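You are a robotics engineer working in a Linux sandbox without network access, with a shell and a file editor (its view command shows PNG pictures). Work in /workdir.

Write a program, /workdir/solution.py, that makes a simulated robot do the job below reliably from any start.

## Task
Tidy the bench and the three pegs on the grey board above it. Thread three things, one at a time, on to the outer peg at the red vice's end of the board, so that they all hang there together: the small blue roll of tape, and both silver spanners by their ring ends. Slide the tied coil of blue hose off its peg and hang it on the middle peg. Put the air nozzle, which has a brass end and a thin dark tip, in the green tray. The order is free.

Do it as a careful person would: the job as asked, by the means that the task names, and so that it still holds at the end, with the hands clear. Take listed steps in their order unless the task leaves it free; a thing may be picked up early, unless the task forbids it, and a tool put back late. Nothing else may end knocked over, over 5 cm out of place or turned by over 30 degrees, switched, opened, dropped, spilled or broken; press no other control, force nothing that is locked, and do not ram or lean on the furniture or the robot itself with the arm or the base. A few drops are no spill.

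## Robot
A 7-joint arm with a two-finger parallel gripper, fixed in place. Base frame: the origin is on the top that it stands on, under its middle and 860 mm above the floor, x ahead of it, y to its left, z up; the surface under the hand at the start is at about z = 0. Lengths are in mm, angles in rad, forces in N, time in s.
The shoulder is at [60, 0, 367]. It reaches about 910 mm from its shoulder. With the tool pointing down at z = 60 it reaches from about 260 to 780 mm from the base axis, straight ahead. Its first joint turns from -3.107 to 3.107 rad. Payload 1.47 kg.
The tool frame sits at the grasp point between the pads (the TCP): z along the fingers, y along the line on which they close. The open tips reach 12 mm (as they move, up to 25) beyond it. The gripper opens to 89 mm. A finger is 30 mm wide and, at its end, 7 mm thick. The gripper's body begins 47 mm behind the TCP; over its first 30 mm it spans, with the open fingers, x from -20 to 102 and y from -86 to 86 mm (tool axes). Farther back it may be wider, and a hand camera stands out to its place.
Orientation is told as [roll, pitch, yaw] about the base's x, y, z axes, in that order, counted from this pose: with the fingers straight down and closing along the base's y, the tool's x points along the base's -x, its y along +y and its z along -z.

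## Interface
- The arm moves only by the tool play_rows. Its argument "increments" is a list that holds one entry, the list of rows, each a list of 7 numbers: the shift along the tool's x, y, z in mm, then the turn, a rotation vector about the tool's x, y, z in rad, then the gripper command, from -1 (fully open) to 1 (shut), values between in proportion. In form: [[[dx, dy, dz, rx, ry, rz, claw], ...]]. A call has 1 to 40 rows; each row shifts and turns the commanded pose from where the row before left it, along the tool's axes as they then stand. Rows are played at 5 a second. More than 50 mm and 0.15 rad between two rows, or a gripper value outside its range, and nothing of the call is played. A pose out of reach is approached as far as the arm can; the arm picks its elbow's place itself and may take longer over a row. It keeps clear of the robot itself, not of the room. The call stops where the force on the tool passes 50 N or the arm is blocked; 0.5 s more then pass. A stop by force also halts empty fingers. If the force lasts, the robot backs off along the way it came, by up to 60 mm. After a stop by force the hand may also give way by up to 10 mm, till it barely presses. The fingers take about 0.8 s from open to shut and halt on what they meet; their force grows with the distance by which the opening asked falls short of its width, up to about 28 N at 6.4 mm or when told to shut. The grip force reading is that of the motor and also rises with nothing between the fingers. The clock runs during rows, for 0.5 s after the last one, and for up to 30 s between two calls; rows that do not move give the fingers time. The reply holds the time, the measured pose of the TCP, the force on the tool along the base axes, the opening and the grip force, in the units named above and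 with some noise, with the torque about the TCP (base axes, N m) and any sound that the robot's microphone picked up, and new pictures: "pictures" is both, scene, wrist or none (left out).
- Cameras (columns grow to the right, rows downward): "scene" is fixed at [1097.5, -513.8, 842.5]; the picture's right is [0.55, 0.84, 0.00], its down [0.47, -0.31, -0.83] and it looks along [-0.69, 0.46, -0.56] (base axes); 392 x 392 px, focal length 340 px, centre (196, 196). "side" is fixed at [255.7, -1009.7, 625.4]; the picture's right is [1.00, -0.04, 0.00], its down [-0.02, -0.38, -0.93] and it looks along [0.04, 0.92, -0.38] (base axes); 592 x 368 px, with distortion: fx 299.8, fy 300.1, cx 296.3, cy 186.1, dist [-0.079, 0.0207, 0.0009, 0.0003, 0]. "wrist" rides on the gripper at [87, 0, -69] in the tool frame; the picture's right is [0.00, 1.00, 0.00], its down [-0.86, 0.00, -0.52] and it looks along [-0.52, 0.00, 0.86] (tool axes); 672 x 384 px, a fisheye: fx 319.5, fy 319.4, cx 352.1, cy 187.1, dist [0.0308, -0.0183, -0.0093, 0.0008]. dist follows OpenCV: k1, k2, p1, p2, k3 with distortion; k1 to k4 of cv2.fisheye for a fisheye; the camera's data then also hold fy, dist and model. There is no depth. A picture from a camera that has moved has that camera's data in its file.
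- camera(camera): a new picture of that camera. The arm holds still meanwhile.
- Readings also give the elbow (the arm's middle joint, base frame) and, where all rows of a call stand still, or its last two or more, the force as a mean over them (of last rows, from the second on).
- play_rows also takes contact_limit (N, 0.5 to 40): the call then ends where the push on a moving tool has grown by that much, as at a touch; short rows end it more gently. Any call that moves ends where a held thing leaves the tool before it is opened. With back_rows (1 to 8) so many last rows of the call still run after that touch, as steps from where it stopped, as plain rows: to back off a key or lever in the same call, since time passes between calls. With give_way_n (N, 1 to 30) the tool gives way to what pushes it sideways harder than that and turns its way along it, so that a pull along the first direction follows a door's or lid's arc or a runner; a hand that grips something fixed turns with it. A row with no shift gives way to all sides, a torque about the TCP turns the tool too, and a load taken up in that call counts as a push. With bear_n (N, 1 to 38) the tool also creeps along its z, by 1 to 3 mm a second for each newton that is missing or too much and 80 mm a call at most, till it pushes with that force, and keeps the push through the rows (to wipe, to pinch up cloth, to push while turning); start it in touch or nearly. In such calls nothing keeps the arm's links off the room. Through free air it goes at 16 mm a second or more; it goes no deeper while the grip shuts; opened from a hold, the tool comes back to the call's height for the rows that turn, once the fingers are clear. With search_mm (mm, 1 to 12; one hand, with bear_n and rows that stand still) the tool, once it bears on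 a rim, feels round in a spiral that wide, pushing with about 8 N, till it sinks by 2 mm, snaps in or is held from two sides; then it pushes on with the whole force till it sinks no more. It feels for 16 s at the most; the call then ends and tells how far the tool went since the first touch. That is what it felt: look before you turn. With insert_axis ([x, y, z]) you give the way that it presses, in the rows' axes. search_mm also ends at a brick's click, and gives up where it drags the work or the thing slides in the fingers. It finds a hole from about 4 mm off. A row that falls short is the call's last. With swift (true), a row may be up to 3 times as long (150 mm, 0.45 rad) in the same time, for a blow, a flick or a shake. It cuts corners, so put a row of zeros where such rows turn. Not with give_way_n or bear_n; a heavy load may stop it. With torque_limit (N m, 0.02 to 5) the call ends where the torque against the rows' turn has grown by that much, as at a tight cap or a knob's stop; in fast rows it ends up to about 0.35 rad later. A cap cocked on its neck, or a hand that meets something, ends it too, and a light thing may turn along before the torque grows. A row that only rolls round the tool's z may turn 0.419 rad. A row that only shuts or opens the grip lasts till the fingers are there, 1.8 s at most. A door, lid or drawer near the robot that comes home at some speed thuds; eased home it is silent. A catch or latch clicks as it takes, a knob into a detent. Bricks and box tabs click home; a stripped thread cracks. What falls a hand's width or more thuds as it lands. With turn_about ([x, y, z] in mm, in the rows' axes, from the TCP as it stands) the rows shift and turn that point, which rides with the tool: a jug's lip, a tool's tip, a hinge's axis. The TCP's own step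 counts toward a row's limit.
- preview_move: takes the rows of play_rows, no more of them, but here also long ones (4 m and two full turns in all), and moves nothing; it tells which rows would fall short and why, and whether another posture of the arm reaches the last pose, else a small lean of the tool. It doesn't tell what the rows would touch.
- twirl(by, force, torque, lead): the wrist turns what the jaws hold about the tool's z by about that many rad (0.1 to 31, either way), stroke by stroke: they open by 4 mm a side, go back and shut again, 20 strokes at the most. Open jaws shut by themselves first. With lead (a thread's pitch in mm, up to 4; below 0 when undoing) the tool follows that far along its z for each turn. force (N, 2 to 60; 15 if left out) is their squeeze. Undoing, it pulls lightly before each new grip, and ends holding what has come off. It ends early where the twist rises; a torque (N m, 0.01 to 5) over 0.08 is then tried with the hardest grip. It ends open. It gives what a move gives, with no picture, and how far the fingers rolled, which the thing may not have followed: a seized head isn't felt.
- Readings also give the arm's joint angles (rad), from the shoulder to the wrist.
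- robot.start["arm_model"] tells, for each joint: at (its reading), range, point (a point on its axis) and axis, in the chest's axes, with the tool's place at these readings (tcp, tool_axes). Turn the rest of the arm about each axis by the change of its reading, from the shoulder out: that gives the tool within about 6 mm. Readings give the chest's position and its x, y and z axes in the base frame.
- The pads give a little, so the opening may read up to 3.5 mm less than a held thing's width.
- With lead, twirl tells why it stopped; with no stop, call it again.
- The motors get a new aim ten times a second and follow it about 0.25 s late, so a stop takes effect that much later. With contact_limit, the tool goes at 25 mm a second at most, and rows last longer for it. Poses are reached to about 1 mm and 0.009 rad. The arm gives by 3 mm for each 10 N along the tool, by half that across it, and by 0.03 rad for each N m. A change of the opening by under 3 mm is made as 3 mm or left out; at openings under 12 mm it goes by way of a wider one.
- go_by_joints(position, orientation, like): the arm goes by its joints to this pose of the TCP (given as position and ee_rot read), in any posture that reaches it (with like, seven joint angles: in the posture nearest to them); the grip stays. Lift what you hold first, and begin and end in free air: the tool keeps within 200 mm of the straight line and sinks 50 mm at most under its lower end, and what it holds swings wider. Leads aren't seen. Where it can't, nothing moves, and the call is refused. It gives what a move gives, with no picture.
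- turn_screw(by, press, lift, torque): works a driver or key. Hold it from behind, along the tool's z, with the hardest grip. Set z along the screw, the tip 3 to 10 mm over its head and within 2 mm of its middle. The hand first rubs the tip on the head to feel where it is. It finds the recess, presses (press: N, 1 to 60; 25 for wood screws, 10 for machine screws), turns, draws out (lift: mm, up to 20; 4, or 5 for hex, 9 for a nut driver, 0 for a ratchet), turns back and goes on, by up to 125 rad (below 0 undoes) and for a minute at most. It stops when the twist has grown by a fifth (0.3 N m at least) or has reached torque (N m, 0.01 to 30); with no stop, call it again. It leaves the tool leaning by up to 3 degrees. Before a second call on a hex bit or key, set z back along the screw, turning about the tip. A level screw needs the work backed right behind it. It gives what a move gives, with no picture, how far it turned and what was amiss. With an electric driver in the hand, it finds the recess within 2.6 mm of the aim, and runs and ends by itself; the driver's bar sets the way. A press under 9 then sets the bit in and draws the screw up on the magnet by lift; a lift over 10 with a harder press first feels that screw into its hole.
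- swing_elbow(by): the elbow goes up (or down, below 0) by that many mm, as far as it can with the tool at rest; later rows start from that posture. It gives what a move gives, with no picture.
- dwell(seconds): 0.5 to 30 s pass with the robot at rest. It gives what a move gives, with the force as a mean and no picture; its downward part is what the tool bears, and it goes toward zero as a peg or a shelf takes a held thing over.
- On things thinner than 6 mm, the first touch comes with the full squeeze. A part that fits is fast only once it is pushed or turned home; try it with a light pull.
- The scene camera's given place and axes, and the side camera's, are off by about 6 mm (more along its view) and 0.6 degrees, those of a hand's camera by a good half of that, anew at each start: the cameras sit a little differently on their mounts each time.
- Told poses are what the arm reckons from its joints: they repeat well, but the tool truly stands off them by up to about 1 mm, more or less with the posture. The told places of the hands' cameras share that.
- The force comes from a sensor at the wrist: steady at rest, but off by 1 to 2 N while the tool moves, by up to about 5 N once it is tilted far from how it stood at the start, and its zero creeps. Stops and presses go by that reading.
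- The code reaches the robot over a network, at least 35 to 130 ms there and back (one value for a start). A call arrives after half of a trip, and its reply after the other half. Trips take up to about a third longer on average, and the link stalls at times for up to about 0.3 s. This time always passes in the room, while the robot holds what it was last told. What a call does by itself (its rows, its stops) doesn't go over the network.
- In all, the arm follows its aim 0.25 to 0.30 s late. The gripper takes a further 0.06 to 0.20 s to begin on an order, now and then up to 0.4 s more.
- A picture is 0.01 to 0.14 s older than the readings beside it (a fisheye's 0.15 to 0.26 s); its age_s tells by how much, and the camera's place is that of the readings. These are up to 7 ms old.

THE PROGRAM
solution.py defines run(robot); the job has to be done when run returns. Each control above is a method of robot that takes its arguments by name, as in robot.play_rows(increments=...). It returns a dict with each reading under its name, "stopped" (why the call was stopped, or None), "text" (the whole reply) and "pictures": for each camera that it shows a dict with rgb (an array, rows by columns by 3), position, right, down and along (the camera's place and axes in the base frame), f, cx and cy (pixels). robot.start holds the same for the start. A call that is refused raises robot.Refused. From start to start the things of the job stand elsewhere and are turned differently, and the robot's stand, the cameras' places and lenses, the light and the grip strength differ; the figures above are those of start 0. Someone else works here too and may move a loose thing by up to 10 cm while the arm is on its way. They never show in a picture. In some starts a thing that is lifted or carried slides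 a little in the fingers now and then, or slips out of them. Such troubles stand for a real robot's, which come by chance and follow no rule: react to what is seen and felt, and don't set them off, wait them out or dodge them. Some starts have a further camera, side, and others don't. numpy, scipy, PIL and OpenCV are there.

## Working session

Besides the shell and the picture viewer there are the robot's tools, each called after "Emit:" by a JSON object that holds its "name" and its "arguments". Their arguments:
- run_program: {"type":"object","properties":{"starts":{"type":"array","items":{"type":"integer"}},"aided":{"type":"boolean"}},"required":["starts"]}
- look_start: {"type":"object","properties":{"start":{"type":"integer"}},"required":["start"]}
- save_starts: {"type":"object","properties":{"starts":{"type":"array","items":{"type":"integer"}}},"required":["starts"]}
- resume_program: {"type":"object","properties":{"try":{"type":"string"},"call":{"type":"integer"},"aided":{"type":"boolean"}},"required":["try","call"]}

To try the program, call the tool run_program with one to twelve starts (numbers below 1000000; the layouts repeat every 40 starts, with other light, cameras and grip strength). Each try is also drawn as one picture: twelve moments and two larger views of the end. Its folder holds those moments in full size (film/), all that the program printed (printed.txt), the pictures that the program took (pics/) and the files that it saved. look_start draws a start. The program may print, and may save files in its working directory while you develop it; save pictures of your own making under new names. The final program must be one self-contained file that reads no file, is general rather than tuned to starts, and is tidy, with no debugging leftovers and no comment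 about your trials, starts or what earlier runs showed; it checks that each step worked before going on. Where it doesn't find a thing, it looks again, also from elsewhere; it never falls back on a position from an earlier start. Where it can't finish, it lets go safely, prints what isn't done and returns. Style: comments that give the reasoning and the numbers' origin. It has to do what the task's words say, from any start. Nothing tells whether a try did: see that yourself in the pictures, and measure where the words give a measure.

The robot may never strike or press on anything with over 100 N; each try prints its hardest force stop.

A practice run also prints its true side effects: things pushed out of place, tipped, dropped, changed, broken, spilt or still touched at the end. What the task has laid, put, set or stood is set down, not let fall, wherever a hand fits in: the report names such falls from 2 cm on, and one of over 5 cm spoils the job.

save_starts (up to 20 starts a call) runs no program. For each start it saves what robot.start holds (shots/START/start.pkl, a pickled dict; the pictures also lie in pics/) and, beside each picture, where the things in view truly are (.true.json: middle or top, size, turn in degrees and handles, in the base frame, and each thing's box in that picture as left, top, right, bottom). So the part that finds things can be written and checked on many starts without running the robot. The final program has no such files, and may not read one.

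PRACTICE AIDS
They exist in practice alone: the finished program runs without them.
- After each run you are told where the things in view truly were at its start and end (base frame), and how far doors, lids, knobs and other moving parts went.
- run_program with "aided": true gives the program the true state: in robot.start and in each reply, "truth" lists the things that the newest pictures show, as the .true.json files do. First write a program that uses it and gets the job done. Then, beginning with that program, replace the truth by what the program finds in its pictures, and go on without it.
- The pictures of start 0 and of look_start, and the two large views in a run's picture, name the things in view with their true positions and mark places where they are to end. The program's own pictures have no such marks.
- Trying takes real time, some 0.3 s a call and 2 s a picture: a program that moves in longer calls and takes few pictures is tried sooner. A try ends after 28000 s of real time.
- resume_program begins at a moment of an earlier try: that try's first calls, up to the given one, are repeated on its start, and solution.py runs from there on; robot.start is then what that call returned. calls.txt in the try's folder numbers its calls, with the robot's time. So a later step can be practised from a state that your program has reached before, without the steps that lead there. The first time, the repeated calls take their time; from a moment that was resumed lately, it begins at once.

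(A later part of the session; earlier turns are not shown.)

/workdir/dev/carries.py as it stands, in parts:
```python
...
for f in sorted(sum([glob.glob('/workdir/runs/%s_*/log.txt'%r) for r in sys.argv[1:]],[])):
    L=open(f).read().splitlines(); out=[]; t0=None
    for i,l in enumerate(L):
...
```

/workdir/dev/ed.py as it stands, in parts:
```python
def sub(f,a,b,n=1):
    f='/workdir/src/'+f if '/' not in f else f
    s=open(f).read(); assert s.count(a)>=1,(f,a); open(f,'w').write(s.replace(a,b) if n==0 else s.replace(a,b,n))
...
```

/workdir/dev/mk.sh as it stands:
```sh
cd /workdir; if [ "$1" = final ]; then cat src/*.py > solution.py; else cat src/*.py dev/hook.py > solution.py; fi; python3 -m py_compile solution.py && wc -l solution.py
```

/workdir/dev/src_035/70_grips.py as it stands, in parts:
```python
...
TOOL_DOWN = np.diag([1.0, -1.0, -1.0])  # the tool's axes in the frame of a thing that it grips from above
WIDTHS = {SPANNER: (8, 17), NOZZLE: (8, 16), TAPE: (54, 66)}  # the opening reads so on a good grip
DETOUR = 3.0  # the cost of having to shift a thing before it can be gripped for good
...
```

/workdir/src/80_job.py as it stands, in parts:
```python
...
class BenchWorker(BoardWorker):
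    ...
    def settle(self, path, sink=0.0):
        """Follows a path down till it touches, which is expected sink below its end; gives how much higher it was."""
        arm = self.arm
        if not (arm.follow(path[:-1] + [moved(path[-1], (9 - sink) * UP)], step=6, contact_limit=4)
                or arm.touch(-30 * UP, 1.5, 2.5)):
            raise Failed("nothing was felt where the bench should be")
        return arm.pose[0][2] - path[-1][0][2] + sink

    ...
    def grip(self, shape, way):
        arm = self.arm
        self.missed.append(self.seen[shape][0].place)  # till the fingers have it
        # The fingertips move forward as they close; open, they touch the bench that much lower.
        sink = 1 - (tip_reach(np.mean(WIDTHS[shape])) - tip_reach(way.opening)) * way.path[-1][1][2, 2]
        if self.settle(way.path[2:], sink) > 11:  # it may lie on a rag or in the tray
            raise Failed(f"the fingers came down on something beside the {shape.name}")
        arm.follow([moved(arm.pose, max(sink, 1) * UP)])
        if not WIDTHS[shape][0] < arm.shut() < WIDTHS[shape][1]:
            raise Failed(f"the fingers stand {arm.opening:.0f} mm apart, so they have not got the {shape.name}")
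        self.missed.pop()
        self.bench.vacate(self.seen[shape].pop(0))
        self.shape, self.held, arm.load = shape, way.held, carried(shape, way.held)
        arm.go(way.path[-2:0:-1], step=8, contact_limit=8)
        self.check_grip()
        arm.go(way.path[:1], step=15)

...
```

```bash
cd /workdir && sed -i 's/out=\[\]; t0=None/out=[]; t0=None; kind="?"/' dev/carries.py && python3 dev/carries.py 014 015 022 024 026 035 041 043
```

```text
014_start47 n s s t
014_start51 n s s t
014_start53 n~-3,-0 s~-3,-0 s t
014_start56 N:FELL@13s/z345 n s s~3,0 t
014_start57 n s~-0,-0 s~1,0 t
014_start68 n s s t
014_start74 N:FELL@8s/z258 s~-4,-0 s T:FELL@11s/z311 t
014_start79 n s s t
015_start40 N:FELL@8s/z316 n s~-3,0~-4,0 s t~8,-0
015_start41 n s s t
015_start42 N:FELL@2s/z74 N:FELL@3s/z92 n S:FELL@2s/z55 s s t
015_start43 n s s t
015_start44 n s s t
015_start45 n s t~-0,0
015_start50 s s t
015_start63 n s S:FELL@28s/z486 t
015_start64 N~-2,-2:FELL@6s/z106 n s s t
015_start66 n s s t
015_start69 n~-2,-3 S:FELL@9s/z317 s S:FELL@29s/z420 T:FELL@10s/z301 t
015_start73 n s s T:FELL@7s/z154 t
022_start46 N:FELL@3s/z93 n s S:FELL@3s/z72 S:FELL@16s/z435 S:FELL@3s/z96 S:FELL@9s/z332 S:FELL@8s/z283 t
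022_start48 N:FELL@3s/z83 N:FELL@2s/z55 n s~-2,4 s t
022_start49 n s s~2,-0 t
022_start50 n s s~1,-0 t~1,-0
022_start52 N:FELL@6s/z172 n s~-1,-1~-2,4 s t~1,-0
022_start54 N:FELL@8s/z307 n s s t
022_start55 n~-3,0 S:FELL@4s/z96 S:FELL@22s/z447 S:FELL@6s/z215 S:FELL@8s/z307 s t
022_start58 n s s t
022_start59 N:FELL@4s/z95 N~0,-0:FELL@81s/z387 s S~4,3:FELL@48s/z403 t~-1,0
022_start61 n s s t
022_start67 n s~0,0 s~1,0 t
022_start74 n s S:FELL@23s/z172 S:FELL@39s/z422 t
024_start46 n S:FELL@3s/z84 S:FELL@4s/z82 s s T:FELL@8s/z213
024_start59 n~-4,-0 s s t
024_start60 N:FELL@4s/z97 n s s~-4,-0 t
024_start62 N:FELL@1s/z48 n s s T:FELL@14s/z333 T:FELL@9s/z300 T:FELL@13s/z433 T:FELL@10s/z286
024_start65 n S:FELL@3s/z48 s S:FELL@22s/z447 t
024_start70 n s s t
024_start71 n s s t
024_start72 N:FELL@11s/z342 N:FELL@1s/z51 n s S~0,-3:FELL@6s/z152 S:FELL@2s/z54 S:FELL@22s/z485 t
024_start75 n s~-4,-1 s~-3,-0 T:FELL@20s/z452
024_start76 n s s t
024_start77 n S:FELL@31s/z414 s t
024_start78 n s s t
026_start107 n s s T:FELL@14s/z361 T:FELL@8s/z202 t
026_start80 n s s t
026_start86 N:FELL@2s/z65 n s s~-5,1 t
026_start91 n s S:FELL@45s/z424 t
035_start201 n s s t
035_start202 N:FELL@1s/z52 n S:FELL@20s/z477 S:FELL@35s/z398 S:FELL@2s/z75 s S:FELL@24s/z434 S:FELL@22s/z441 s t
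035_start203 n s s t
035_start204 N:FELL@6s/z223 n S:FELL@3s/z96 s S:FELL@3s/z96 s~-4,-1 t
035_start205 n S:FELL@16s/z448 S:FELL@18s/z448 S:FELL@9s/z194 s S:FELL@8s/z238 S:FELL@8s/z318 S:FELL@24s/z480 s t~-3,0
035_start207 N:FELL@5s/z158 N~-3,1:FELL@8s/z300 n S:FELL@28s/z883 s~-6,0 S:FELL@32s/z472 S:FELL@1s/z51 S:FELL@33s/z412 t
035_start208 n S:FELL@17s/z499 S:FELL@1s/z55 S:FELL@3s/z66 S:FELL@25s/z429 S:FELL@20s/z476 s s t
035_start209 n s s t
035_start210 n~-3,0 s s T:FELL@9s/z254 t
035_start211 n s s t
035_start212 n s s t
035_start213 N:FELL@5s/z155 n s~-7,-0 s t
041_start203 n s S:FELL@32s/z493 S:FELL@22s/z484 S:FELL@8s/z288 s t
041_start211 n s s t
043_start201 n s s t
043_start205 n S:FELL@15s/z456 s S:FELL@2s/z65 S:FELL@2s/z67 S:FELL@20s/z437 s t
043_start209 n s s s t
```

```bash
cd /workdir && grep -B9 -A12 "0 mm apart" runs/043_start205/log.txt | grep -v carry | cut -c1-200 | sed -n 1,26p; echo; grep -B6 -A1 "came down on" runs/035_start208/log.txt runs/035_start210/log.txt -h | grep -v "hang(\|tidy_nozzle" | cut -c1-190; grep -h -B7 -A8 "16 mm apart" runs/035_start213/log.txt | cut -c1-190 | head -20; grep -h "no visit\|settle at" runs/043*/log.txt
```

```text
 357.5  > recover()
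 365.8   round [553.5 231.3 456.6] {'spanner': ['0.92 [250.   65.3]/-119', '0.80 [622.7 392. ]/47'], 'tape': ['0.83 [ 410.2 -122.8]/0'], 'nozzle': ['0.85 [734.8 -49.5]/-153'], 'tray': ['0.86 [736.1 -5
 365.8  > hang(spanner 1)
 365.8   > take(spanner )
 385.6    begin() = Way(0.9 cr0.0 end=[240.4  47.7  26.3] z=[   0.    0. -100.] x-119 n=5) 
 386.4    spot spanner 0.92 [250.   65.3]/-119 -> 0.92 [251.8  65.7]/-119
 401.1    spot spanner 0.92 [251.8  65.7]/-119 -> 0.83 [251.1  64.9]/-120
 411.4     stop: stopped in row 8: the force on the tool changed by as much as was aske F [0.2 0.4 0.8] at [242.   46.5  24.9]
 411.4    settle([[311.3  46.3  52.3]/-120 [241.3  47.5  52.3]/-120 [241.3  47.5  26.3]/-120] 1.53) = 0.17 
 414.8   ! take(spanner ) Failed('the fingers stand 0 mm apart, so they have not got the spanner')
 414.8  ! hang(spanner 1) Failed('the fingers stand 0 mm apart, so they have not got the spanner')
 414.8  > recover()
 433.4  > hang(spanner 1)
 433.4   > take(spanner )
 442.5    begin() = Way(4.1 cr0.0 end=[310.7  31.1  27.3] z=[-44.  25. -87.] x-30 n=4 RAKE) 
 443.4    spot spanner 0.83 [251.1  64.9]/-120 -> 0.87 [343.8  69.3]/-123
 451.9    begin() = Way(0.0 cr0.0 end=[332.9  52.5  26.3] z=[   0.    0. -100.] x-123 n=3) 
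 452.8    spot spanner 0.87 [343.8  69.3]/-123 -> 0.89 [345.   69.7]/-123
 466.0    spot spanner 0.89 [345.   69.7]/-123 -> 0.91 [345.5  70.2]/-123
 473.4     stop: stopped in row 8: the force on the tool changed by as much as was aske F [-0.3 -0.5  1.1] at [335.   52.7  25. ]
 473.4    settle([[334.7  53.4  26.3]/-123] 1.53) = 0.27 
 481.3    fit_ring() = [0.75 [-19.8  -0.6  26.3]/0] 
 481.3    grip spanner True w 13.2 f 20.9 moved [ 0.2 -0.6  0. ] [0. 0. 0.]

 809.7    spot spanner 0.91 [429.2 264.7]/129 -> 0.89 [424.4 256.2]/131
 817.6    begin() = Way(0.0 cr0.6 end=[411.2 271.2  26.3] z=[   0.    0. -100.] x131 n=3) 
 818.4    spot spanner 0.89 [424.4 256.2]/131 -> 0.90 [424.9 256.3]/132
 832.4    spot spanner 0.90 [424.9 256.3]/132 -> 0.84 [426.5 255.7]/131
 838.4     stop: stopped in row 11: the force on the tool changed by as much as was ask F [-0.1  0.5  0.6] at [412.7 270.6  43.8]
 838.4    settle([[413.2 270.7  26.3]/131] 1.53) = 19.07 
 838.4   ! take(spanner ) Failed('the fingers came down on something beside the spanner')
 838.4  > recover()
--
 850.8   > take(spanner )
 863.2    begin() = Way(4.5 cr0.0 end=[413.2 270.7  26.3] z=[   0.    0. -100.] x111 n=3) 
 864.0    spot spanner 0.84 [426.5 255.7]/131 -> 0.89 [424.7 256.6]/132
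 877.9    spot spanner 0.89 [424.7 256.6]/132 -> 0.81 [426.4 255.8]/132
 883.9     stop: stopped in row 11: the force on the tool changed by as much as was ask F [ 0.2 -0.1  0.3] at [412.3 270.3  42.8]
 883.9    settle([[413.1 270.8  26.3]/112] 2.67) = 19.20 
 883.9   ! take(spanner ) Failed('the fingers came down on something beside the spanner')
 883.9  > recover()
--
 949.4     round [362.7 201.4   0. ] {'spanner': ['0.91 [369.6 207.7]/132'], 'tape': ['0.85 [259.1 -10.1]/0'], 'nozzle': ['0.94 [435.8  45.4]/144'], 'tray': ['0.87 [435.2  43.4]/6']}
 966.8    begin() = Way(0.0 cr0.0 end=[356.2 222.6  26.3] z=[   0.    0. -100.] x132 n=3) 
 967.6    spot spanner 0.91 [369.6 207.7]/132 -> 0.88 [369.5 206.5]/132
 981.0    spot spanner 0.88 [369.5 206.5]/132 -> 0.85 [371.2 205.5]/132
 987.6     stop: stopped in row 11: the force on the tool changed by as much as was ask F [ 0.  -0.4  4.4] at [358.2 221.4  44.1]
 987.6    settle([[357.8 220.3  26.3]/132] 1.53) = 19.37 
 987.6   ! take(spanner ) Failed('the fingers came down on something beside the spanner')
 987.6  > recover()
--
 223.3    round [449.2 434.2   0. ] {'spanner': ['0.94 [563.2  79.6]/147', '0.92 [271.7  66.5]/-34'], 'tape': ['0.87 [406.2 -62.1]/0'], 'nozzle': ['0.87 [449.3 434.9]/-83', '0.67 [451.5 371.
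 244.4    begin() = Way(4.5 cr3.0 end=[447.3 451.8  26.2] z=[   0.    0. -100.] x77 n=3) 
 245.3    spot nozzle 0.87 [449.3 434.9]/-83 -> 0.85 [449.1 434.7]/-85
 259.1    spot nozzle 0.85 [449.1 434.7]/-85 -> 0.85 [450.8 431.3]/-85
 262.4     stop: stopped in row 9: the force on the tool changed by as much as was aske F [ 0.1 -0.6  0.6] at [448.1 449.2  54.7]
 262.4    settle([[449.3 448.2  26.2]/75] 1.68) = 30.15 
 262.4   ! take(nozzle ) Failed('the fingers came down on something beside the nozzle')
 262.4  > recover()
 291.5  > tidy_nozzle()
 291.5   > take(nozzle )
 315.2    begin() = Way(4.5 cr5.6 end=[ 696.5 -290.3   29.3] z=[ -4. -26. -97.] x80 n=3) 
 316.0    spot nozzle 0.96 [ 709.2 -272.6]/-120 -> 0.97 [ 708.5 -274.1]/-120
 328.4    spot nozzle 0.97 [ 708.5 -274.1]/-120 -> 0.96 [ 707.1 -276.9]/-119
 334.3     stop: stopped in row 9: the force on the tool changed by as much as was aske F [-0.3 -0.9  1.1] at [ 695.2 -296.    27.7]
 334.3    settle([[ 694.7 -294.8   29.3]/81] 1.66) = 0.10 
 337.8   ! take(nozzle ) Failed('the fingers stand 16 mm apart, so they have not got the nozzle')
 337.8  ! tidy_nozzle() Failed('the fingers stand 16 mm apart, so they have not got the nozzle')
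 337.8  > recover()
 352.1  > tidy_nozzle()
 352.1   > take(nozzle )
 364.9    begin() = Way(6.7 cr9.3 end=[ 715.3 -262.    26.2] z=[   0.    0. -100.] x81 n=3) 
 365.7    spot nozzle 0.96 [ 707.1 -276.9]/-119 -> 0.98 [ 700.  -271.3]/-102
 376.9    begin() = Way(6.7 cr0.8 end=[ 703.5 -254.7   26.2] z=[   0.    0. -100.] x98 n=3) 
 377.8    spot nozzle 0.98 [ 700.  -271.3]/-102 -> 0.98 [ 700.2 -271.5]/-102
 390.3    spot nozzle 0.98 [ 700.2 -271.5]/-102 -> 0.96 [ 700.4 -274.6]/-102
```

```bash
cd /workdir && cat > dev/e.py <<'E'
exec(open('/workdir/dev/ed.py').read())
sub('70_grips.py','NOZZLE: (8, 16)','NOZZLE: (8, 17)')
sub('80_job.py','''        if self.settle(way.path[2:], sink) > 11:  # it may lie on a rag or in the tray
''','''        # It may lie on a rag or in the tray; after a fall, also on the foot of the gauge or the like.
        if self.settle(way.path[2:], sink) > (11 if self.fell_at[shape] is None else 35):
''')
E
python3 dev/e.py; sh dev/mk.sh
```

```text
2097 solution.py
```

Emit:
{"name": "run_program", "arguments": {"starts": [214,215,216,217,218,219,220,221,222,223,224,225]}}

```text
start 214: the program ran to its end; ended at 588 s after 329 calls; force stops 0; side effects: none; picture: runs/044_start214/film.png
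truly, at the start (base frame, mm): insulating tape middle [309.0, -45.0, 10.0], turned 30.0 degrees; right peg top [470.0, 580.0, 463.0], turned 0.0 degrees; spanner middle [279.0, 95.0, 4.0], turned 52.0 degrees; spanner middle [421.0, 167.0, 4.0], turned -126.0 degrees; tied hose coil middle [150.0, 582.0, 405.0], turned 0.0 degrees; middle peg top [310.0, 580.0, 463.0], turned 0.0 degrees; brass air nozzle middle [511.0, 300.0, 7.0], turned -175.0 degrees; green pass tray middle [600.0, 23.0, 15.0], turned 37.0 degrees
truly, at the end (base frame, mm): insulating tape middle [470.0, 572.0, 446.0], turned 1.0 degrees; right peg top [470.0, 580.0, 463.0], turned 0.0 degrees; spanner middle [469.0, 589.0, 380.0], turned -109.0 degrees; spanner middle [470.0, 602.0, 380.0], turned -72.0 degrees; tied hose coil middle [309.0, 592.0, 405.0], turned 0.0 degrees; middle peg top [310.0, 580.0, 463.0], turned 0.0 degrees; brass air nozzle middle [602.0, 28.0, 11.0], turned 176.0 degrees; green pass tray middle [601.0, 23.0, 15.0], turned 37.0 degrees; gauge plunger middle [340.0, 350.0, 125.0], slid to -0.0 (shut 0.0, open 40.0); throttle knob middle [110.0, 385.0, 41.0], turned to 90.0 degrees (shut -90.0, open 90.0)
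truly, parts that move: gauge plunger slides from 0 (shut) to 40 (open) mm: -0 at the start, -0 to -0 on the way, -0 at the end; hand valve lever turns from -20 (shut) to 20 (open) degrees: -20 at the start, -20 to -20 on the way, -20 at the end; vice jaw slides from 0 (shut) to 80 (open) mm: -0 at the start, -0 to -0 on the way, -0 at the end; red air valve lever turns from 90 (shut) to 0 (open) degrees: 0 at the start, 0 to 0 on the way, 0 at the end; test cylinder rod slides from 0 (shut) to 60 (open) mm: 0 at the start, 0 to 0 on the way, 0 at the end; throttle knob turns from -90 (shut) to 90 (open) degrees: 90 at the start, 90 to 90 on the way, 90 at the end; vice screw bar turns from 0 (shut) to 200 (open) degrees: -0 at the start, -0 to -0 on the way, -0 at the end
 587.7  END views 47 cpu 65

start 215: the program ran to its end; ended at 1090 s after 579 calls; force stops 0; side effects: none; picture: runs/044_start215/film.png
truly, at the start (base frame, mm): insulating tape middle [289.0, 12.0, 10.0], turned 151.0 degrees; right peg top [520.0, 580.0, 463.0], turned 0.0 degrees; spanner middle [262.0, 118.0, 4.0], turned -15.0 degrees; spanner middle [424.0, 158.0, 4.0], turned -118.0 degrees; tied hose coil middle [200.0, 582.0, 405.0], turned 0.0 degrees; middle peg top [360.0, 580.0, 463.0], turned 0.0 degrees; brass air nozzle middle [538.0, 353.0, 7.0], turned 11.0 degrees; green pass tray middle [665.0, 14.0, 15.0], turned 116.0 degrees; red air valve lever middle [-100.0, 512.0, 195.0], turned to 0.0 degrees (shut 90.0, open 0.0)
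truly, at the end (base frame, mm): insulating tape middle [520.0, 571.0, 446.0], turned 179.0 degrees; right peg top [520.0, 580.0, 463.0], turned 0.0 degrees; spanner middle [521.0, 587.0, 380.0], turned -55.0 degrees; spanner middle [519.0, 602.0, 380.0], turned -126.0 degrees; tied hose coil middle [360.0, 592.0, 405.0], turned 0.0 degrees; middle peg top [360.0, 580.0, 463.0], turned 0.0 degrees; brass air nozzle middle [672.0, 14.0, 11.0], turned -22.0 degrees; green pass tray middle [665.0, 14.0, 15.0], turned 116.0 degrees; gauge plunger middle [390.0, 350.0, 125.0], slid to -0.0 (shut 0.0, open 40.0); throttle knob middle [160.0, 385.0, 41.0], turned to 90.0 degrees (shut -90.0, open 90.0)
truly, parts that move: red air valve lever turns from 90 (shut) to 0 (open) degrees: 0 at the start, 0 to 0 on the way, 0 at the end; gauge plunger slides from 0 (shut) to 40 (open) mm: -0 at the start, -0 to -0 on the way, -0 at the end; hand valve lever turns from -20 (shut) to 20 (open) degrees: -20 at the start, -20 to -20 on the way, -20 at the end; vice jaw slides from 0 (shut) to 80 (open) mm: -0 at the start, -0 to -0 on the way, -0 at the end; test cylinder rod slides from 0 (shut) to 60 (open) mm: 0 at the start, 0 to 0 on the way, 0 at the end; throttle knob turns from -90 (shut) to 90 (open) degrees: 90 at the start, 90 to 90 on the way, 90 at the end; vice screw bar turns from 0 (shut) to 200 (open) degrees: -0 at the start, -0 to -0 on the way, -0 at the end
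 309.7   ! thread(52.50) Failed("the spanner's ring is not to be seen in the hand")
 438.4    ! begin() Failed('the held thing left the tool; the commanded pose is now the measured one')
 585.1   ! take(spanner ) Failed('the fingers stand 0 mm apart, so they have not got the spanner')
 710.8   ! take(spanner ) Failed('stopped in row 7: the held thing left the tool; the commanded pose is now the measured one')
 898.5    ! begin() Failed('the held thing left the tool; the commanded pose is now the measured one')
1090.2  END views 69 cpu 143

start 216: the program ran to its end; ended at 734 s after 400 calls; force stops 0; side effects: none; picture: runs/044_start216/film.png
truly, at the start (base frame, mm): insulating tape middle [394.0, 77.0, 10.0], turned 147.0 degrees; right peg top [470.0, 580.0, 463.0], turned 0.0 degrees; spanner middle [189.0, 127.0, 4.0], turned -172.0 degrees; spanner middle [511.0, 168.0, 4.0], turned -167.0 degrees; tied hose coil middle [150.0, 582.0, 405.0], turned 0.0 degrees; middle peg top [310.0, 580.0, 463.0], turned 0.0 degrees; brass air nozzle middle [364.0, 510.0, 7.0], turned 156.0 degrees; green pass tray middle [518.0, 12.0, 15.0], turned 176.0 degrees
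truly, at the end (base frame, mm): insulating tape middle [470.0, 570.0, 447.0], turned -180.0 degrees; right peg top [470.0, 580.0, 463.0], turned 0.0 degrees; spanner middle [471.0, 588.0, 380.0], turned -61.0 degrees; spanner middle [470.0, 602.0, 380.0], turned -111.0 degrees; tied hose coil middle [309.0, 594.0, 405.0], turned 0.0 degrees; middle peg top [310.0, 580.0, 463.0], turned 0.0 degrees; brass air nozzle middle [524.0, 10.0, 11.0], turned 135.0 degrees; green pass tray middle [518.0, 12.0, 15.0], turned 176.0 degrees; gauge plunger middle [340.0, 350.0, 125.0], slid to -0.0 (shut 0.0, open 40.0); throttle knob middle [110.0, 385.0, 41.0], turned to 90.0 degrees (shut -90.0, open 90.0)
truly, parts that move: gauge plunger slides from 0 (shut) to 40 (open) mm: -0 at the start, -0 to -0 on the way, -0 at the end; hand valve lever turns from -20 (shut) to 20 (open) degrees: -20 at the start, -20 to -20 on the way, -20 at the end; vice jaw slides from 0 (shut) to 80 (open) mm: -0 at the start, -0 to -0 on the way, -0 at the end; red air valve lever turns from 90 (shut) to 0 (open) degrees: 0 at the start, 0 to 0 on the way, 0 at the end; test cylinder rod slides from 0 (shut) to 60 (open) mm: 0 at the start, 0 to 0 on the way, 0 at the end; throttle knob turns from -90 (shut) to 90 (open) degrees: 90 at the start, 90 to 90 on the way, 90 at the end; blue release sleeve slides from 0 (shut) to 5 (open) mm: -0 at the start, -0 to -0 on the way, -0 at the end; vice screw bar turns from 0 (shut) to 200 (open) degrees: -0 at the start, -0 to -0 on the way, -0 at the end
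 348.3   ! thread(52.50) Failed('stopped in row 5: the held thing left the tool; the commanded pose is now the measured one')
 733.6  END views 57 cpu 106

start 217: the program ran to its end; ended at 676 s after 350 calls; force stops 0; side effects: none; picture: runs/044_start217/film.png
truly, at the start (base frame, mm): insulating tape middle [6.0, -445.0, 10.0], turned 126.0 degrees; right peg top [580.0, -570.0, 463.0], turned -90.0 degrees; spanner middle [50.0, -305.0, 4.0], turned 121.0 degrees; spanner middle [184.0, -494.0, 4.0], turned 92.0 degrees; tied hose coil middle [582.0, -250.0, 405.0], turned -90.0 degrees; middle peg top [580.0, -410.0, 463.0], turned -90.0 degrees; brass air nozzle middle [302.0, -793.0, 7.0], turned 69.0 degrees; green pass tray middle [8.0, -666.0, 15.0], turned 120.0 degrees
truly, at the end (base frame, mm): insulating tape middle [571.0, -570.0, 446.0], turned 91.0 degrees; right peg top [580.0, -570.0, 463.0], turned -90.0 degrees; spanner middle [588.0, -570.0, 380.0], turned 166.0 degrees; spanner middle [603.0, -571.0, 380.0], turned -146.0 degrees; tied hose coil middle [591.0, -409.0, 405.0], turned -90.0 degrees; middle peg top [580.0, -410.0, 463.0], turned -90.0 degrees; brass air nozzle middle [9.0, -664.0, 11.0], turned 78.0 degrees; green pass tray middle [8.0, -667.0, 15.0], turned 120.0 degrees; gauge plunger middle [350.0, -440.0, 125.0], slid to -0.0 (shut 0.0, open 40.0); throttle knob middle [385.0, -210.0, 41.0], turned to 90.0 degrees (shut -90.0, open 90.0)
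truly, parts that move: red air valve lever turns from 90 (shut) to 0 (open) degrees: 0 at the start, 0 to 0 on the way, 0 at the end; gauge plunger slides from 0 (shut) to 40 (open) mm: -0 at the start, -0 to -0 on the way, -0 at the end; hand valve lever turns from -20 (shut) to 20 (open) degrees: -20 at the start, -20 to -20 on the way, -20 at the end; vice jaw slides from 0 (shut) to 80 (open) mm: -0 at the start, -0 to -0 on the way, -0 at the end; vice screw bar turns from 0 (shut) to 200 (open) degrees: -0 at the start, -0 to -0 on the way, -0 at the end; throttle knob turns from -90 (shut) to 90 (open) degrees: 90 at the start, 90 to 90 on the way, 90 at the end; blue release sleeve slides from 0 (shut) to 5 (open) mm: -0 at the start, -0 to -0 on the way, -0 at the end; test cylinder rod slides from 0 (shut) to 60 (open) mm: 0 at the start, 0 to 0 on the way, 0 at the end
 449.8   ! take(spanner ) Failed('the fingers stand 0 mm apart, so they have not got the spanner')
 675.8  END views 56 cpu 99

start 218: the program ran to its end; ended at 711 s after 410 calls; force stops 0; side effects: none; picture: runs/044_start218/film.png
truly, at the start (base frame, mm): insulating tape middle [407.0, -4.0, 10.0], turned 162.0 degrees; right peg top [470.0, 580.0, 463.0], turned 0.0 degrees; spanner middle [280.0, 121.0, 4.0], turned -49.0 degrees; spanner middle [449.0, 153.0, 4.0], turned 93.0 degrees; tied hose coil middle [150.0, 582.0, 405.0], turned 0.0 degrees; middle peg top [310.0, 580.0, 463.0], turned 0.0 degrees; brass air nozzle middle [579.0, 314.0, 7.0], turned -67.0 degrees; green pass tray middle [648.0, -28.0, 15.0], turned -48.0 degrees; red air valve lever middle [-150.0, 512.0, 195.0], turned to 0.0 degrees (shut 90.0, open 0.0)
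truly, at the end (base frame, mm): insulating tape middle [470.0, 572.0, 446.0], turned -179.0 degrees; right peg top [470.0, 580.0, 463.0], turned 0.0 degrees; spanner middle [469.0, 588.0, 380.0], turned -128.0 degrees; spanner middle [471.0, 602.0, 380.0], turned -63.0 degrees; tied hose coil middle [309.0, 592.0, 405.0], turned -2.0 degrees; middle peg top [310.0, 580.0, 463.0], turned 0.0 degrees; brass air nozzle middle [650.0, -26.0, 11.0], turned -91.0 degrees; green pass tray middle [648.0, -28.0, 15.0], turned -48.0 degrees; gauge plunger middle [340.0, 350.0, 125.0], slid to -0.0 (shut 0.0, open 40.0); throttle knob middle [110.0, 385.0, 41.0], turned to 90.0 degrees (shut -90.0, open 90.0)
truly, parts that move: red air valve lever turns from 90 (shut) to 0 (open) degrees: 0 at the start, 0 to 0 on the way, 0 at the end; gauge plunger slides from 0 (shut) to 40 (open) mm: -0 at the start, -0 to -0 on the way, -0 at the end; hand valve lever turns from -20 (shut) to 20 (open) degrees: -20 at the start, -20 to -20 on the way, -20 at the end; vice jaw slides from 0 (shut) to 80 (open) mm: -0 at the start, -0 to -0 on the way, -0 at the end; test cylinder rod slides from 0 (shut) to 60 (open) mm: 0 at the start, 0 to 0 on the way, 0 at the end; throttle knob turns from -90 (shut) to 90 (open) degrees: 90 at the start, 90 to 90 on the way, 90 at the end; vice screw bar turns from 0 (shut) to 200 (open) degrees: -0 at the start, -0 to -0 on the way, -0 at the end
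 444.5    ! begin() Failed('the held thing left the tool; the commanded pose is now the measured one')
 711.4  END views 52 cpu 74

start 219: the program ran to its end; ended at 4315 s after 2096 calls; force stops 0; side effects: none; picture: runs/044_start219/film.png
truly, at the start (base frame, mm): insulating tape middle [318.0, -50.0, 10.0], turned 15.0 degrees; right peg top [520.0, 580.0, 463.0], turned 0.0 degrees; spanner middle [238.0, 89.0, 4.0], turned 88.0 degrees; spanner middle [490.0, 215.0, 4.0], turned 168.0 degrees; tied hose coil middle [200.0, 582.0, 405.0], turned 0.0 degrees; middle peg top [360.0, 580.0, 463.0], turned 0.0 degrees; brass air nozzle middle [624.0, 81.0, 7.0], turned -143.0 degrees; green pass tray middle [704.0, -45.0, 15.0], turned 94.0 degrees
truly, at the end (base frame, mm): insulating tape middle [513.0, -1.0, 10.0], turned 18.0 degrees; right peg top [520.0, 580.0, 463.0], turned 0.0 degrees; spanner middle [520.0, 588.0, 380.0], turned -89.0 degrees; spanner middle [519.0, 602.0, 380.0], turned -117.0 degrees; tied hose coil middle [359.0, 594.0, 405.0], turned 0.0 degrees; middle peg top [360.0, 580.0, 463.0], turned 0.0 degrees; brass air nozzle middle [704.0, -53.0, 11.0], turned -130.0 degrees; green pass tray middle [704.0, -45.0, 15.0], turned 94.0 degrees; gauge plunger middle [390.0, 350.0, 125.0], slid to -0.0 (shut 0.0, open 40.0); steel setting disc middle [300.0, 215.0, 5.0], turned 0.0 degrees; blue rag middle [744.0, 199.0, 3.0], its own corners [[695.0, 140.0, 1.0], [700.0, 139.0, 3.0], [701.0, 141.0, 5.0], [696.0, 144.0, 6.0]], 27% lying open
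truly, parts that move: gauge plunger slides from 0 (shut) to 40 (open) mm: -0 at the start, -0 to -0 on the way, -0 at the end; hand valve lever turns from -20 (shut) to 20 (open) degrees: -20 at the start, -20 to -20 on the way, -20 at the end; vice jaw slides from 0 (shut) to 80 (open) mm: -0 at the start, -0 to -0 on the way, -0 at the end; vice screw bar turns from 0 (shut) to 200 (open) degrees: -0 at the start, -0 to -0 on the way, -0 at the end; red air valve lever turns from 90 (shut) to 0 (open) degrees: 0 at the start, 0 to 0 on the way, 0 at the end; test cylinder rod slides from 0 (shut) to 60 (open) mm: 0 at the start, 0 to 0 on the way, 0 at the end; throttle knob turns from -90 (shut) to 90 (open) degrees: 90 at the start, 90 to 90 on the way, 90 at the end; blue release sleeve slides from 0 (shut) to 5 (open) mm: -0 at the start, -0 to -0 on the way, -0 at the end
34) Failed('the tape does not go on to the peg')
2402.9   ! thread(34) Failed('the tape does not go on to the peg')
2575.2   ! thread(34) Failed('the tape does not go on to the peg')
2735.8   ! thread(34) Failed('the tape does not go on to the peg')
2890.0   ! thread(34) Failed('the tape does not go on to the peg')
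3035.0   ! thread(34) Failed('the tape does not go on to the peg')
3475.4   ! thread(21.50) Failed('the tape does not go on to the peg')
3646.8   ! thread(21.50) Failed('the tape does not go on to the peg')
3796.6   ! thread(21.50) Failed('the tape does not go on to the peg')
3956.8   ! thread(21.50) Failed('the tape does not go on to the peg')
4124.4   ! thread(21.50) Failed('the tape does not go on to the peg')
4283.8   ! thread(21.50) Failed('the tape does not go on to the peg')
Not done: the tape on the peg (the tape does not go on to the peg)
4315.2  END views 204 cpu 270

start 220: the program ran to its end; ended at 751 s after 413 calls; force stops 0; side effects: none; picture: runs/044_start220/film.png
truly, at the start (base frame, mm): insulating tape middle [300.0, -8.0, 10.0], turned -111.0 degrees; right peg top [470.0, 580.0, 463.0], turned 0.0 degrees; spanner middle [185.0, 76.0, 4.0], turned -85.0 degrees; spanner middle [395.0, 181.0, 4.0], turned -99.0 degrees; tied hose coil middle [150.0, 582.0, 405.0], turned 0.0 degrees; middle peg top [310.0, 580.0, 463.0], turned 0.0 degrees; brass air nozzle middle [525.0, 230.0, 7.0], turned 46.0 degrees; green pass tray middle [581.0, -9.0, 15.0], turned 3.0 degrees
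truly, at the end (base frame, mm): insulating tape middle [470.0, 572.0, 446.0], turned -1.0 degrees; right peg top [470.0, 580.0, 463.0], turned 0.0 degrees; spanner middle [471.0, 588.0, 380.0], turned -57.0 degrees; spanner middle [471.0, 602.0, 380.0], turned -59.0 degrees; tied hose coil middle [309.0, 593.0, 405.0], turned 0.0 degrees; middle peg top [310.0, 580.0, 463.0], turned 0.0 degrees; brass air nozzle middle [579.0, -7.0, 11.0], turned 45.0 degrees; green pass tray middle [581.0, -9.0, 15.0], turned 3.0 degrees; gauge plunger middle [340.0, 350.0, 125.0], slid to -0.0 (shut 0.0, open 40.0); throttle knob middle [110.0, 385.0, 41.0], turned to 90.0 degrees (shut -90.0, open 90.0)
truly, parts that move: gauge plunger slides from 0 (shut) to 40 (open) mm: -0 at the start, -0 to -0 on the way, -0 at the end; hand valve lever turns from -20 (shut) to 20 (open) degrees: -20 at the start, -20 to -20 on the way, -20 at the end; vice jaw slides from 0 (shut) to 80 (open) mm: -0 at the start, -0 to -0 on the way, -0 at the end; red air valve lever turns from 90 (shut) to 0 (open) degrees: 0 at the start, 0 to 0 on the way, 0 at the end; test cylinder rod slides from 0 (shut) to 60 (open) mm: 0 at the start, 0 to 0 on the way, 0 at the end; throttle knob turns from -90 (shut) to 90 (open) degrees: 90 at the start, 90 to 90 on the way, 90 at the end; blue release sleeve slides from 0 (shut) to 5 (open) mm: -0 at the start, -0 to -0 on the way, -0 at the end; vice screw bar turns from 0 (shut) to 200 (open) degrees: -0 at the start, -0 to -0 on the way, -0 at the end
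 299.3   ! take(spanner ) Failed('the fingers stand 0 mm apart, so they have not got the spanner')
 751.2  END views 55 cpu 79

start 221: the program ran to its end; ended at 592 s after 322 calls; force stops 0; side effects: none; picture: runs/044_start221/film.png
truly, at the start (base frame, mm): insulating tape middle [434.0, 14.0, 10.0], turned -71.0 degrees; right peg top [570.0, 580.0, 463.0], turned 0.0 degrees; spanner middle [244.0, 107.0, 4.0], turned -168.0 degrees; spanner middle [471.0, 207.0, 4.0], turned -65.0 degrees; tied hose coil middle [250.0, 582.0, 405.0], turned 0.0 degrees; middle peg top [410.0, 580.0, 463.0], turned 0.0 degrees; brass air nozzle middle [662.0, 286.0, 7.0], turned -143.0 degrees; green pass tray middle [629.0, 7.0, 15.0], turned 21.0 degrees
truly, at the end (base frame, mm): insulating tape middle [570.0, 573.0, 446.0], turned 0.0 degrees; right peg top [570.0, 580.0, 463.0], turned 0.0 degrees; spanner middle [571.0, 601.0, 380.0], turned -54.0 degrees; spanner middle [570.0, 588.0, 380.0], turned -76.0 degrees; tied hose coil middle [410.0, 592.0, 405.0], turned 0.0 degrees; middle peg top [410.0, 580.0, 463.0], turned 0.0 degrees; brass air nozzle middle [634.0, 12.0, 11.0], turned 160.0 degrees; green pass tray middle [629.0, 7.0, 15.0], turned 21.0 degrees; gauge plunger middle [440.0, 350.0, 125.0], slid to -0.0 (shut 0.0, open 40.0); throttle knob middle [210.0, 385.0, 41.0], turned to 90.0 degrees (shut -90.0, open 90.0)
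truly, parts that move: gauge plunger slides from 0 (shut) to 40 (open) mm: -0 at the start, -0 to -0 on the way, -0 at the end; hand valve lever turns from -20 (shut) to 20 (open) degrees: -20 at the start, -20 to -20 on the way, -20 at the end; vice jaw slides from 0 (shut) to 80 (open) mm: -0 at the start, -0 to -0 on the way, -0 at the end; vice screw bar turns from 0 (shut) to 200 (open) degrees: -0 at the start, -0 to -0 on the way, -0 at the end; red air valve lever turns from 90 (shut) to 0 (open) degrees: 0 at the start, 0 to 0 on the way, 0 at the end; test cylinder rod slides from 0 (shut) to 60 (open) mm: 0 at the start, 0 to 0 on the way, 0 at the end; throttle knob turns from -90 (shut) to 90 (open) degrees: 90 at the start, 90 to 90 on the way, 90 at the end
 591.6  END views 49 cpu 65

start 222: the program ran to its end; ended at 606 s after 359 calls; force stops 0; side effects: none; picture: runs/044_start222/film.png
truly, at the start (base frame, mm): insulating tape middle [323.0, 6.0, 10.0], turned 166.0 degrees; right peg top [470.0, 580.0, 463.0], turned 0.0 degrees; spanner middle [221.0, 107.0, 4.0], turned 175.0 degrees; spanner middle [386.0, 184.0, 4.0], turned 94.0 degrees; tied hose coil middle [150.0, 582.0, 405.0], turned 0.0 degrees; middle peg top [310.0, 580.0, 463.0], turned 0.0 degrees; brass air nozzle middle [564.0, 490.0, 7.0], turned 164.0 degrees; green pass tray middle [585.0, -24.0, 15.0], turned -145.0 degrees
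truly, at the end (base frame, mm): insulating tape middle [470.0, 572.0, 446.0], turned -180.0 degrees; right peg top [470.0, 580.0, 463.0], turned 0.0 degrees; spanner middle [471.0, 588.0, 380.0], turned -60.0 degrees; spanner middle [471.0, 602.0, 380.0], turned -62.0 degrees; tied hose coil middle [309.0, 593.0, 405.0], turned 0.0 degrees; middle peg top [310.0, 580.0, 463.0], turned 0.0 degrees; brass air nozzle middle [592.0, -18.0, 11.0], turned 79.0 degrees; green pass tray middle [586.0, -24.0, 15.0], turned -145.0 degrees; gauge plunger middle [340.0, 350.0, 125.0], slid to -0.0 (shut 0.0, open 40.0); throttle knob middle [110.0, 385.0, 41.0], turned to 90.0 degrees (shut -90.0, open 90.0)
truly, parts that move: gauge plunger slides from 0 (shut) to 40 (open) mm: -0 at the start, -0 to -0 on the way, -0 at the end; hand valve lever turns from -20 (shut) to 20 (open) degrees: -20 at the start, -20 to -20 on the way, -20 at the end; vice jaw slides from 0 (shut) to 80 (open) mm: -0 at the start, -0 to -0 on the way, -0 at the end; red air valve lever turns from 90 (shut) to 0 (open) degrees: 0 at the start, 0 to 0 on the way, 0 at the end; test cylinder rod slides from 0 (shut) to 60 (open) mm: 0 at the start, 0 to 0 on the way, 0 at the end; throttle knob turns from -90 (shut) to 90 (open) degrees: 90 at the start, 90 to 90 on the way, 90 at the end; blue release sleeve slides from 0 (shut) to 5 (open) mm: -0 at the start, -0 to -0 on the way, -0 at the end; vice screw bar turns from 0 (shut) to 200 (open) degrees: -0 at the start, -0 to -0 on the way, -0 at the end
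 605.6  END views 48 cpu 64

start 223: the program ran to its end; ended at 673 s after 391 calls; force stops 0; side effects: none; picture: runs/044_start223/film.png
truly, at the start (base frame, mm): insulating tape middle [396.0, -53.0, 10.0], turned -20.0 degrees; right peg top [570.0, 580.0, 463.0], turned 0.0 degrees; spanner middle [268.0, -9.0, 4.0], turned 78.0 degrees; spanner middle [556.0, 30.0, 4.0], turned 98.0 degrees; tied hose coil middle [250.0, 582.0, 405.0], turned 0.0 degrees; middle peg top [410.0, 580.0, 463.0], turned 0.0 degrees; brass air nozzle middle [607.0, 435.0, 7.0], turned 128.0 degrees; green pass tray middle [786.0, -82.0, 15.0], turned -38.0 degrees
truly, at the end (base frame, mm): insulating tape middle [570.0, 572.0, 446.0], turned 0.0 degrees; right peg top [570.0, 580.0, 463.0], turned 0.0 degrees; spanner middle [571.0, 587.0, 380.0], turned -51.0 degrees; spanner middle [571.0, 601.0, 380.0], turned -62.0 degrees; tied hose coil middle [409.0, 592.0, 405.0], turned 0.0 degrees; middle peg top [410.0, 580.0, 463.0], turned 0.0 degrees; brass air nozzle middle [788.0, -83.0, 11.0], turned 98.0 degrees; green pass tray middle [778.0, -84.0, 15.0], turned -39.0 degrees; gauge plunger middle [440.0, 350.0, 125.0], slid to -0.0 (shut 0.0, open 40.0); throttle knob middle [210.0, 385.0, 41.0], turned to 90.0 degrees (shut -90.0, open 90.0)
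truly, parts that move: gauge plunger slides from 0 (shut) to 40 (open) mm: -0 at the start, -0 to -0 on the way, -0 at the end; hand valve lever turns from -20 (shut) to 20 (open) degrees: -20 at the start, -20 to -20 on the way, -20 at the end; vice jaw slides from 0 (shut) to 80 (open) mm: -0 at the start, -0 to -0 on the way, -0 at the end; vice screw bar turns from 0 (shut) to 200 (open) degrees: -0 at the start, -0 to -0 on the way, -0 at the end; red air valve lever turns from 90 (shut) to 0 (open) degrees: 0 at the start, 0 to 0 on the way, 0 at the end; test cylinder rod slides from 0 (shut) to 60 (open) mm: 0 at the start, 0 to 0 on the way, 0 at the end; throttle knob turns from -90 (shut) to 90 (open) degrees: 90 at the start, 90 to 90 on the way, 90 at the end; blue release sleeve slides from 0 (shut) to 5 (open) mm: -0 at the start, -0 to -0 on the way, -0 at the end
 384.9   ! take(spanner ) Failed('the arm fell short of its aim')
 673.4  END views 48 cpu 70

start 224: the program ran to its end; ended at 1327 s after 589 calls; force stops 0; side effects: none; picture: runs/044_start224/film.png
truly, at the start (base frame, mm): insulating tape middle [196.0, -340.0, 10.0], turned -137.0 degrees; right peg top [742.0, 78.0, 463.0], turned -45.0 degrees; spanner middle [186.0, -125.0, 4.0], turned 32.0 degrees; spanner middle [437.0, -199.0, 4.0], turned -90.0 degrees; tied hose coil middle [518.0, 306.0, 405.0], turned -45.0 degrees; middle peg top [629.0, 191.0, 463.0], turned -45.0 degrees; brass air nozzle middle [771.0, -105.0, 7.0], turned 34.0 degrees; green pass tray middle [424.0, -459.0, 15.0], turned -3.0 degrees
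truly, at the end (base frame, mm): insulating tape middle [737.0, 73.0, 446.0], turned 137.0 degrees; right peg top [742.0, 78.0, 463.0], turned -45.0 degrees; spanner middle [748.0, 83.0, 380.0], turned -124.0 degrees; spanner middle [758.0, 93.0, 380.0], turned -98.0 degrees; tied hose coil middle [635.0, 198.0, 405.0], turned -46.0 degrees; middle peg top [629.0, 191.0, 463.0], turned -45.0 degrees; brass air nozzle middle [820.0, -59.0, 7.0], turned 38.0 degrees; green pass tray middle [424.0, -459.0, 15.0], turned -3.0 degrees; gauge plunger middle [488.0, 7.0, 125.0], slid to -0.0 (shut 0.0, open 40.0); throttle knob middle [350.0, 195.0, 41.0], turned to 90.0 degrees (shut -90.0, open 90.0)
truly, parts that move: gauge plunger slides from 0 (shut) to 40 (open) mm: -0 at the start, -0 to -0 on the way, -0 at the end; hand valve lever turns from -20 (shut) to 20 (open) degrees: -20 at the start, -20 to -20 on the way, -20 at the end; vice jaw slides from 0 (shut) to 80 (open) mm: -0 at the start, -0 to -0 on the way, 0 at the end; vice screw bar turns from 0 (shut) to 200 (open) degrees: -0 at the start, -0 to -0 on the way, 0 at the end; red air valve lever turns from 90 (shut) to 0 (open) degrees: 0 at the start, 0 to 0 on the way, 0 at the end; test cylinder rod slides from 0 (shut) to 60 (open) mm: 0 at the start, 0 to 0 on the way, 0 at the end; throttle knob turns from -90 (shut) to 90 (open) degrees: 90 at the start, 90 to 90 on the way, 90 at the end
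e ) Failed('stopped in row 19: the arm was blocked (hand on something outside); the commanded pose is now the measured one')
1087.1    ! push(nozzle Way(6.3 cr16.8 end=[751.9 -25.3  26.7] z=[ 63. -32. -71.] x-27 n=4 RAKE)) Failed('the fingers came down on something behind the nozzle')
1126.6    ! push(nozzle Way(8.1 cr17.0 end=[717.5 -52.1  28.3] z=[ 63. -31. -71.] x-26 n=4 RAKE)) Failed('the fingers came down on something behind the nozzle')
1171.6   ! take(nozzle ) Failed('the fingers came down on something beside the nozzle')
1216.2    ! push(nozzle Way(8.0 cr10.6 end=[724.5 -52.1  29.1] z=[ 44. -23. -87.] x152 n=4 RAKE)) Failed('the fingers came down on something behind the nozzle')
1281.3   ! take(nozzle ) Failed('the fingers came down on something beside the nozzle')
Not done: the nozzle in the tray (the fingers came down on something beside the nozzle)
1326.8  END views 71 cpu 204

start 225: the program ran to its end; ended at 666 s after 365 calls; force stops 0; side effects: none; picture: runs/044_start225/film.png
truly, at the start (base frame, mm): insulating tape middle [343.0, -84.0, 10.0], turned 162.0 degrees; right peg top [520.0, 580.0, 463.0], turned 0.0 degrees; spanner middle [205.0, 127.0, 4.0], turned -144.0 degrees; spanner middle [393.0, 215.0, 4.0], turned -36.0 degrees; tied hose coil middle [200.0, 582.0, 405.0], turned 0.0 degrees; middle peg top [360.0, 580.0, 463.0], turned 0.0 degrees; brass air nozzle middle [544.0, 512.0, 7.0], turned 48.0 degrees; green pass tray middle [749.0, 28.0, 15.0], turned -65.0 degrees
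truly, at the end (base frame, mm): insulating tape middle [520.0, 572.0, 446.0], turned 180.0 degrees; right peg top [520.0, 580.0, 463.0], turned 0.0 degrees; spanner middle [521.0, 586.0, 380.0], turned -56.0 degrees; spanner middle [521.0, 602.0, 380.0], turned -60.0 degrees; tied hose coil middle [359.0, 593.0, 405.0], turned 0.0 degrees; middle peg top [360.0, 580.0, 463.0], turned 0.0 degrees; brass air nozzle middle [756.0, 29.0, 11.0], turned -24.0 degrees; green pass tray middle [749.0, 28.0, 15.0], turned -65.0 degrees; gauge plunger middle [390.0, 350.0, 125.0], slid to -0.0 (shut 0.0, open 40.0); throttle knob middle [160.0, 385.0, 41.0], turned to 90.0 degrees (shut -90.0, open 90.0)
truly, parts that move: red air valve lever turns from 90 (shut) to 0 (open) degrees: 0 at the start, 0 to 0 on the way, 0 at the end; gauge plunger slides from 0 (shut) to 40 (open) mm: -0 at the start, -0 to -0 on the way, -0 at the end; hand valve lever turns from -20 (shut) to 20 (open) degrees: -20 at the start, -20 to -20 on the way, -20 at the end; vice jaw slides from 0 (shut) to 80 (open) mm: -0 at the start, -0 to -0 on the way, -0 at the end; test cylinder rod slides from 0 (shut) to 60 (open) mm: 0 at the start, 0 to 0 on the way, 0 at the end; throttle knob turns from -90 (shut) to 90 (open) degrees: 90 at the start, 90 to 90 on the way, 90 at the end; blue release sleeve slides from 0 (shut) to 5 (open) mm: -0 at the start, -0 to -0 on the way, -0 at the end; vice screw bar turns from 0 (shut) to 200 (open) degrees: -0 at the start, -0 to -0 on the way, -0 at the end
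 666.0  END views 50 cpu 84
```

```bash
cd /workdir && L=runs/044_start219/log.txt; grep -n "pegs\|> hang\|hanging" $L | cut -c1-200 | head -24; awk '/> hang\(tape/ {c++} c==1' $L | grep -v carry | cut -c1-190 | head -40
```

```text
2:  26.1   pegs [[357.6, 552.6, 459.2], [518.6, 553.6, 458.1]] 90.4 mount [-0.  0.  0.] [0.0, 0.0, -0.0] [[0.0, 0.0], [0.1, 0.1]]
4:  65.0    pegs [[358.8, 550.3, 460.8], [519.3, 549.5, 460.9]] 89.7 mount [ 1.9 -0.  -2.8] [-0.23, -0.12, -0.03] [[0.3, 0.5, 0.5, 0.6, 0.2, 0.8], [0.5, 0.3, 0.6, 0.3, 0.1, 0.1, 0.3, 0.4, 0.5]]
29: 260.4  > hang(spanner 1)
61: 420.8  > hang(spanner 1)
62: 434.3   spanners_hanging() = 0 
63: 434.3   tape_hanging() = 0 
73: 488.9  > hang(spanner 1)
106: 642.3  > hang(spanner 1)
107: 653.9   spanners_hanging() = 0 
108: 653.9   tape_hanging() = 0 
139: 795.0  > hang(spanner 1)
141: 822.2   spanners_hanging() = 0 
142: 822.2   tape_hanging() = 0 
173: 987.0  > hang(spanner 1)
174:1000.2   spanners_hanging() = 0 
175:1000.2   tape_hanging() = 0 
206:1147.6  > hang(spanner 2)
207:1159.6   spanners_hanging() = 0 
208:1159.6   tape_hanging() = 0 
239:1302.8  > hang(spanner 2)
240:1314.4   spanners_hanging() = 0 
241:1314.4   tape_hanging() = 0 
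265:1409.5  > hang(spanner 2)
267:1423.4   spanners_hanging() = 0 
2075.3  > hang(tape 1)
2081.5   SWING from [0.23, -0.14, 0.05, 2.07, -0.46, 1.0, -1.77] to [2.1, 0.3, -1.15, 2.36, -2.95, 1.03, -2.98] got [0.53, 0.02, 0.01, 2.18, -1.4, 1.02, -2.23] [593.3 121.4 379.5]
2091.8   spanners_hanging() = 0 
2091.8   tape_hanging() = 0 
2091.8   > take(tape )
2107.3    begin() = Way(1.5 cr0.0 end=[320.2 -51.   26.9] z=[-38. -32. -87.] x40 n=3) 
2108.9    spot tape 0.85 [320.  -51.1]/0 -> 0.85 [319.2 -49.7]/0
2120.9    spot tape 0.85 [319.2 -49.7]/0 -> 0.89 [318.7 -50.1]/0
2126.6     stop: stopped in row 7: the force on the tool changed by as much as was aske F [-1.1  0.1  0.7] at [318.9 -49.7  20.5]
2126.6    settle([[318.8 -50.   26.9]/40] 6.83) = 0.46 
2135.6    grip tape False w 61.6 f 26.6 moved [0. 0. 0.] [0. 0. 0.]
2139.4   > thread(34)
2166.1    begin() = Way(0.0 cr0.0 end=[519.4 566.2 461.1] z=[  0.  87. -50.] x90 n=12 back190/14) 
2166.9    grip tape False w 61.6 f 27.1 moved [0. 0. 0.] [0. 0. 0.]
2174.8    stop: stopped in row 14: the force on the tool changed by as much as was ask F [-1.7 -2.9  0.6] at [519.2 521.7 473. ]
2188.1    grip tape False w 61.6 f 27.0 moved [0. 0. 0.] [0. 0. 0.]
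2195.6    stop: stopped in row 11: the force on the tool changed by as much as was ask F [-1.4 -3.5  0.9] at [518.6 518.6 471.7]
2208.4    grip tape False w 61.6 f 26.8 moved [0. 0. 0.] [0. 0. 0.]
2216.4    stop: stopped in row 14: the force on the tool changed by as much as was ask F [-1.5 -2.5  0.9] at [518.9 522.3 473.6]
2229.1   ! thread(34) Failed('the tape does not go on to the peg')
2229.1  ! hang(tape 1) Failed('the tape does not go on to the peg')
2229.1  > recover()
2230.7   > lay_aside()
2245.8    begin() = Way(0.0 cr0.0 end=[448.2 224.   26.9] z=[-50.   0. -87.] x0 n=3) 
2260.3     stop: stopped in row 8: the force on the tool changed by as much as was aske F [-0.8 -0.1  0.5] at [448.8 224.3  27.7]
2260.3    settle([[448.2 224.   26.9]/0]) = 0.82 
```

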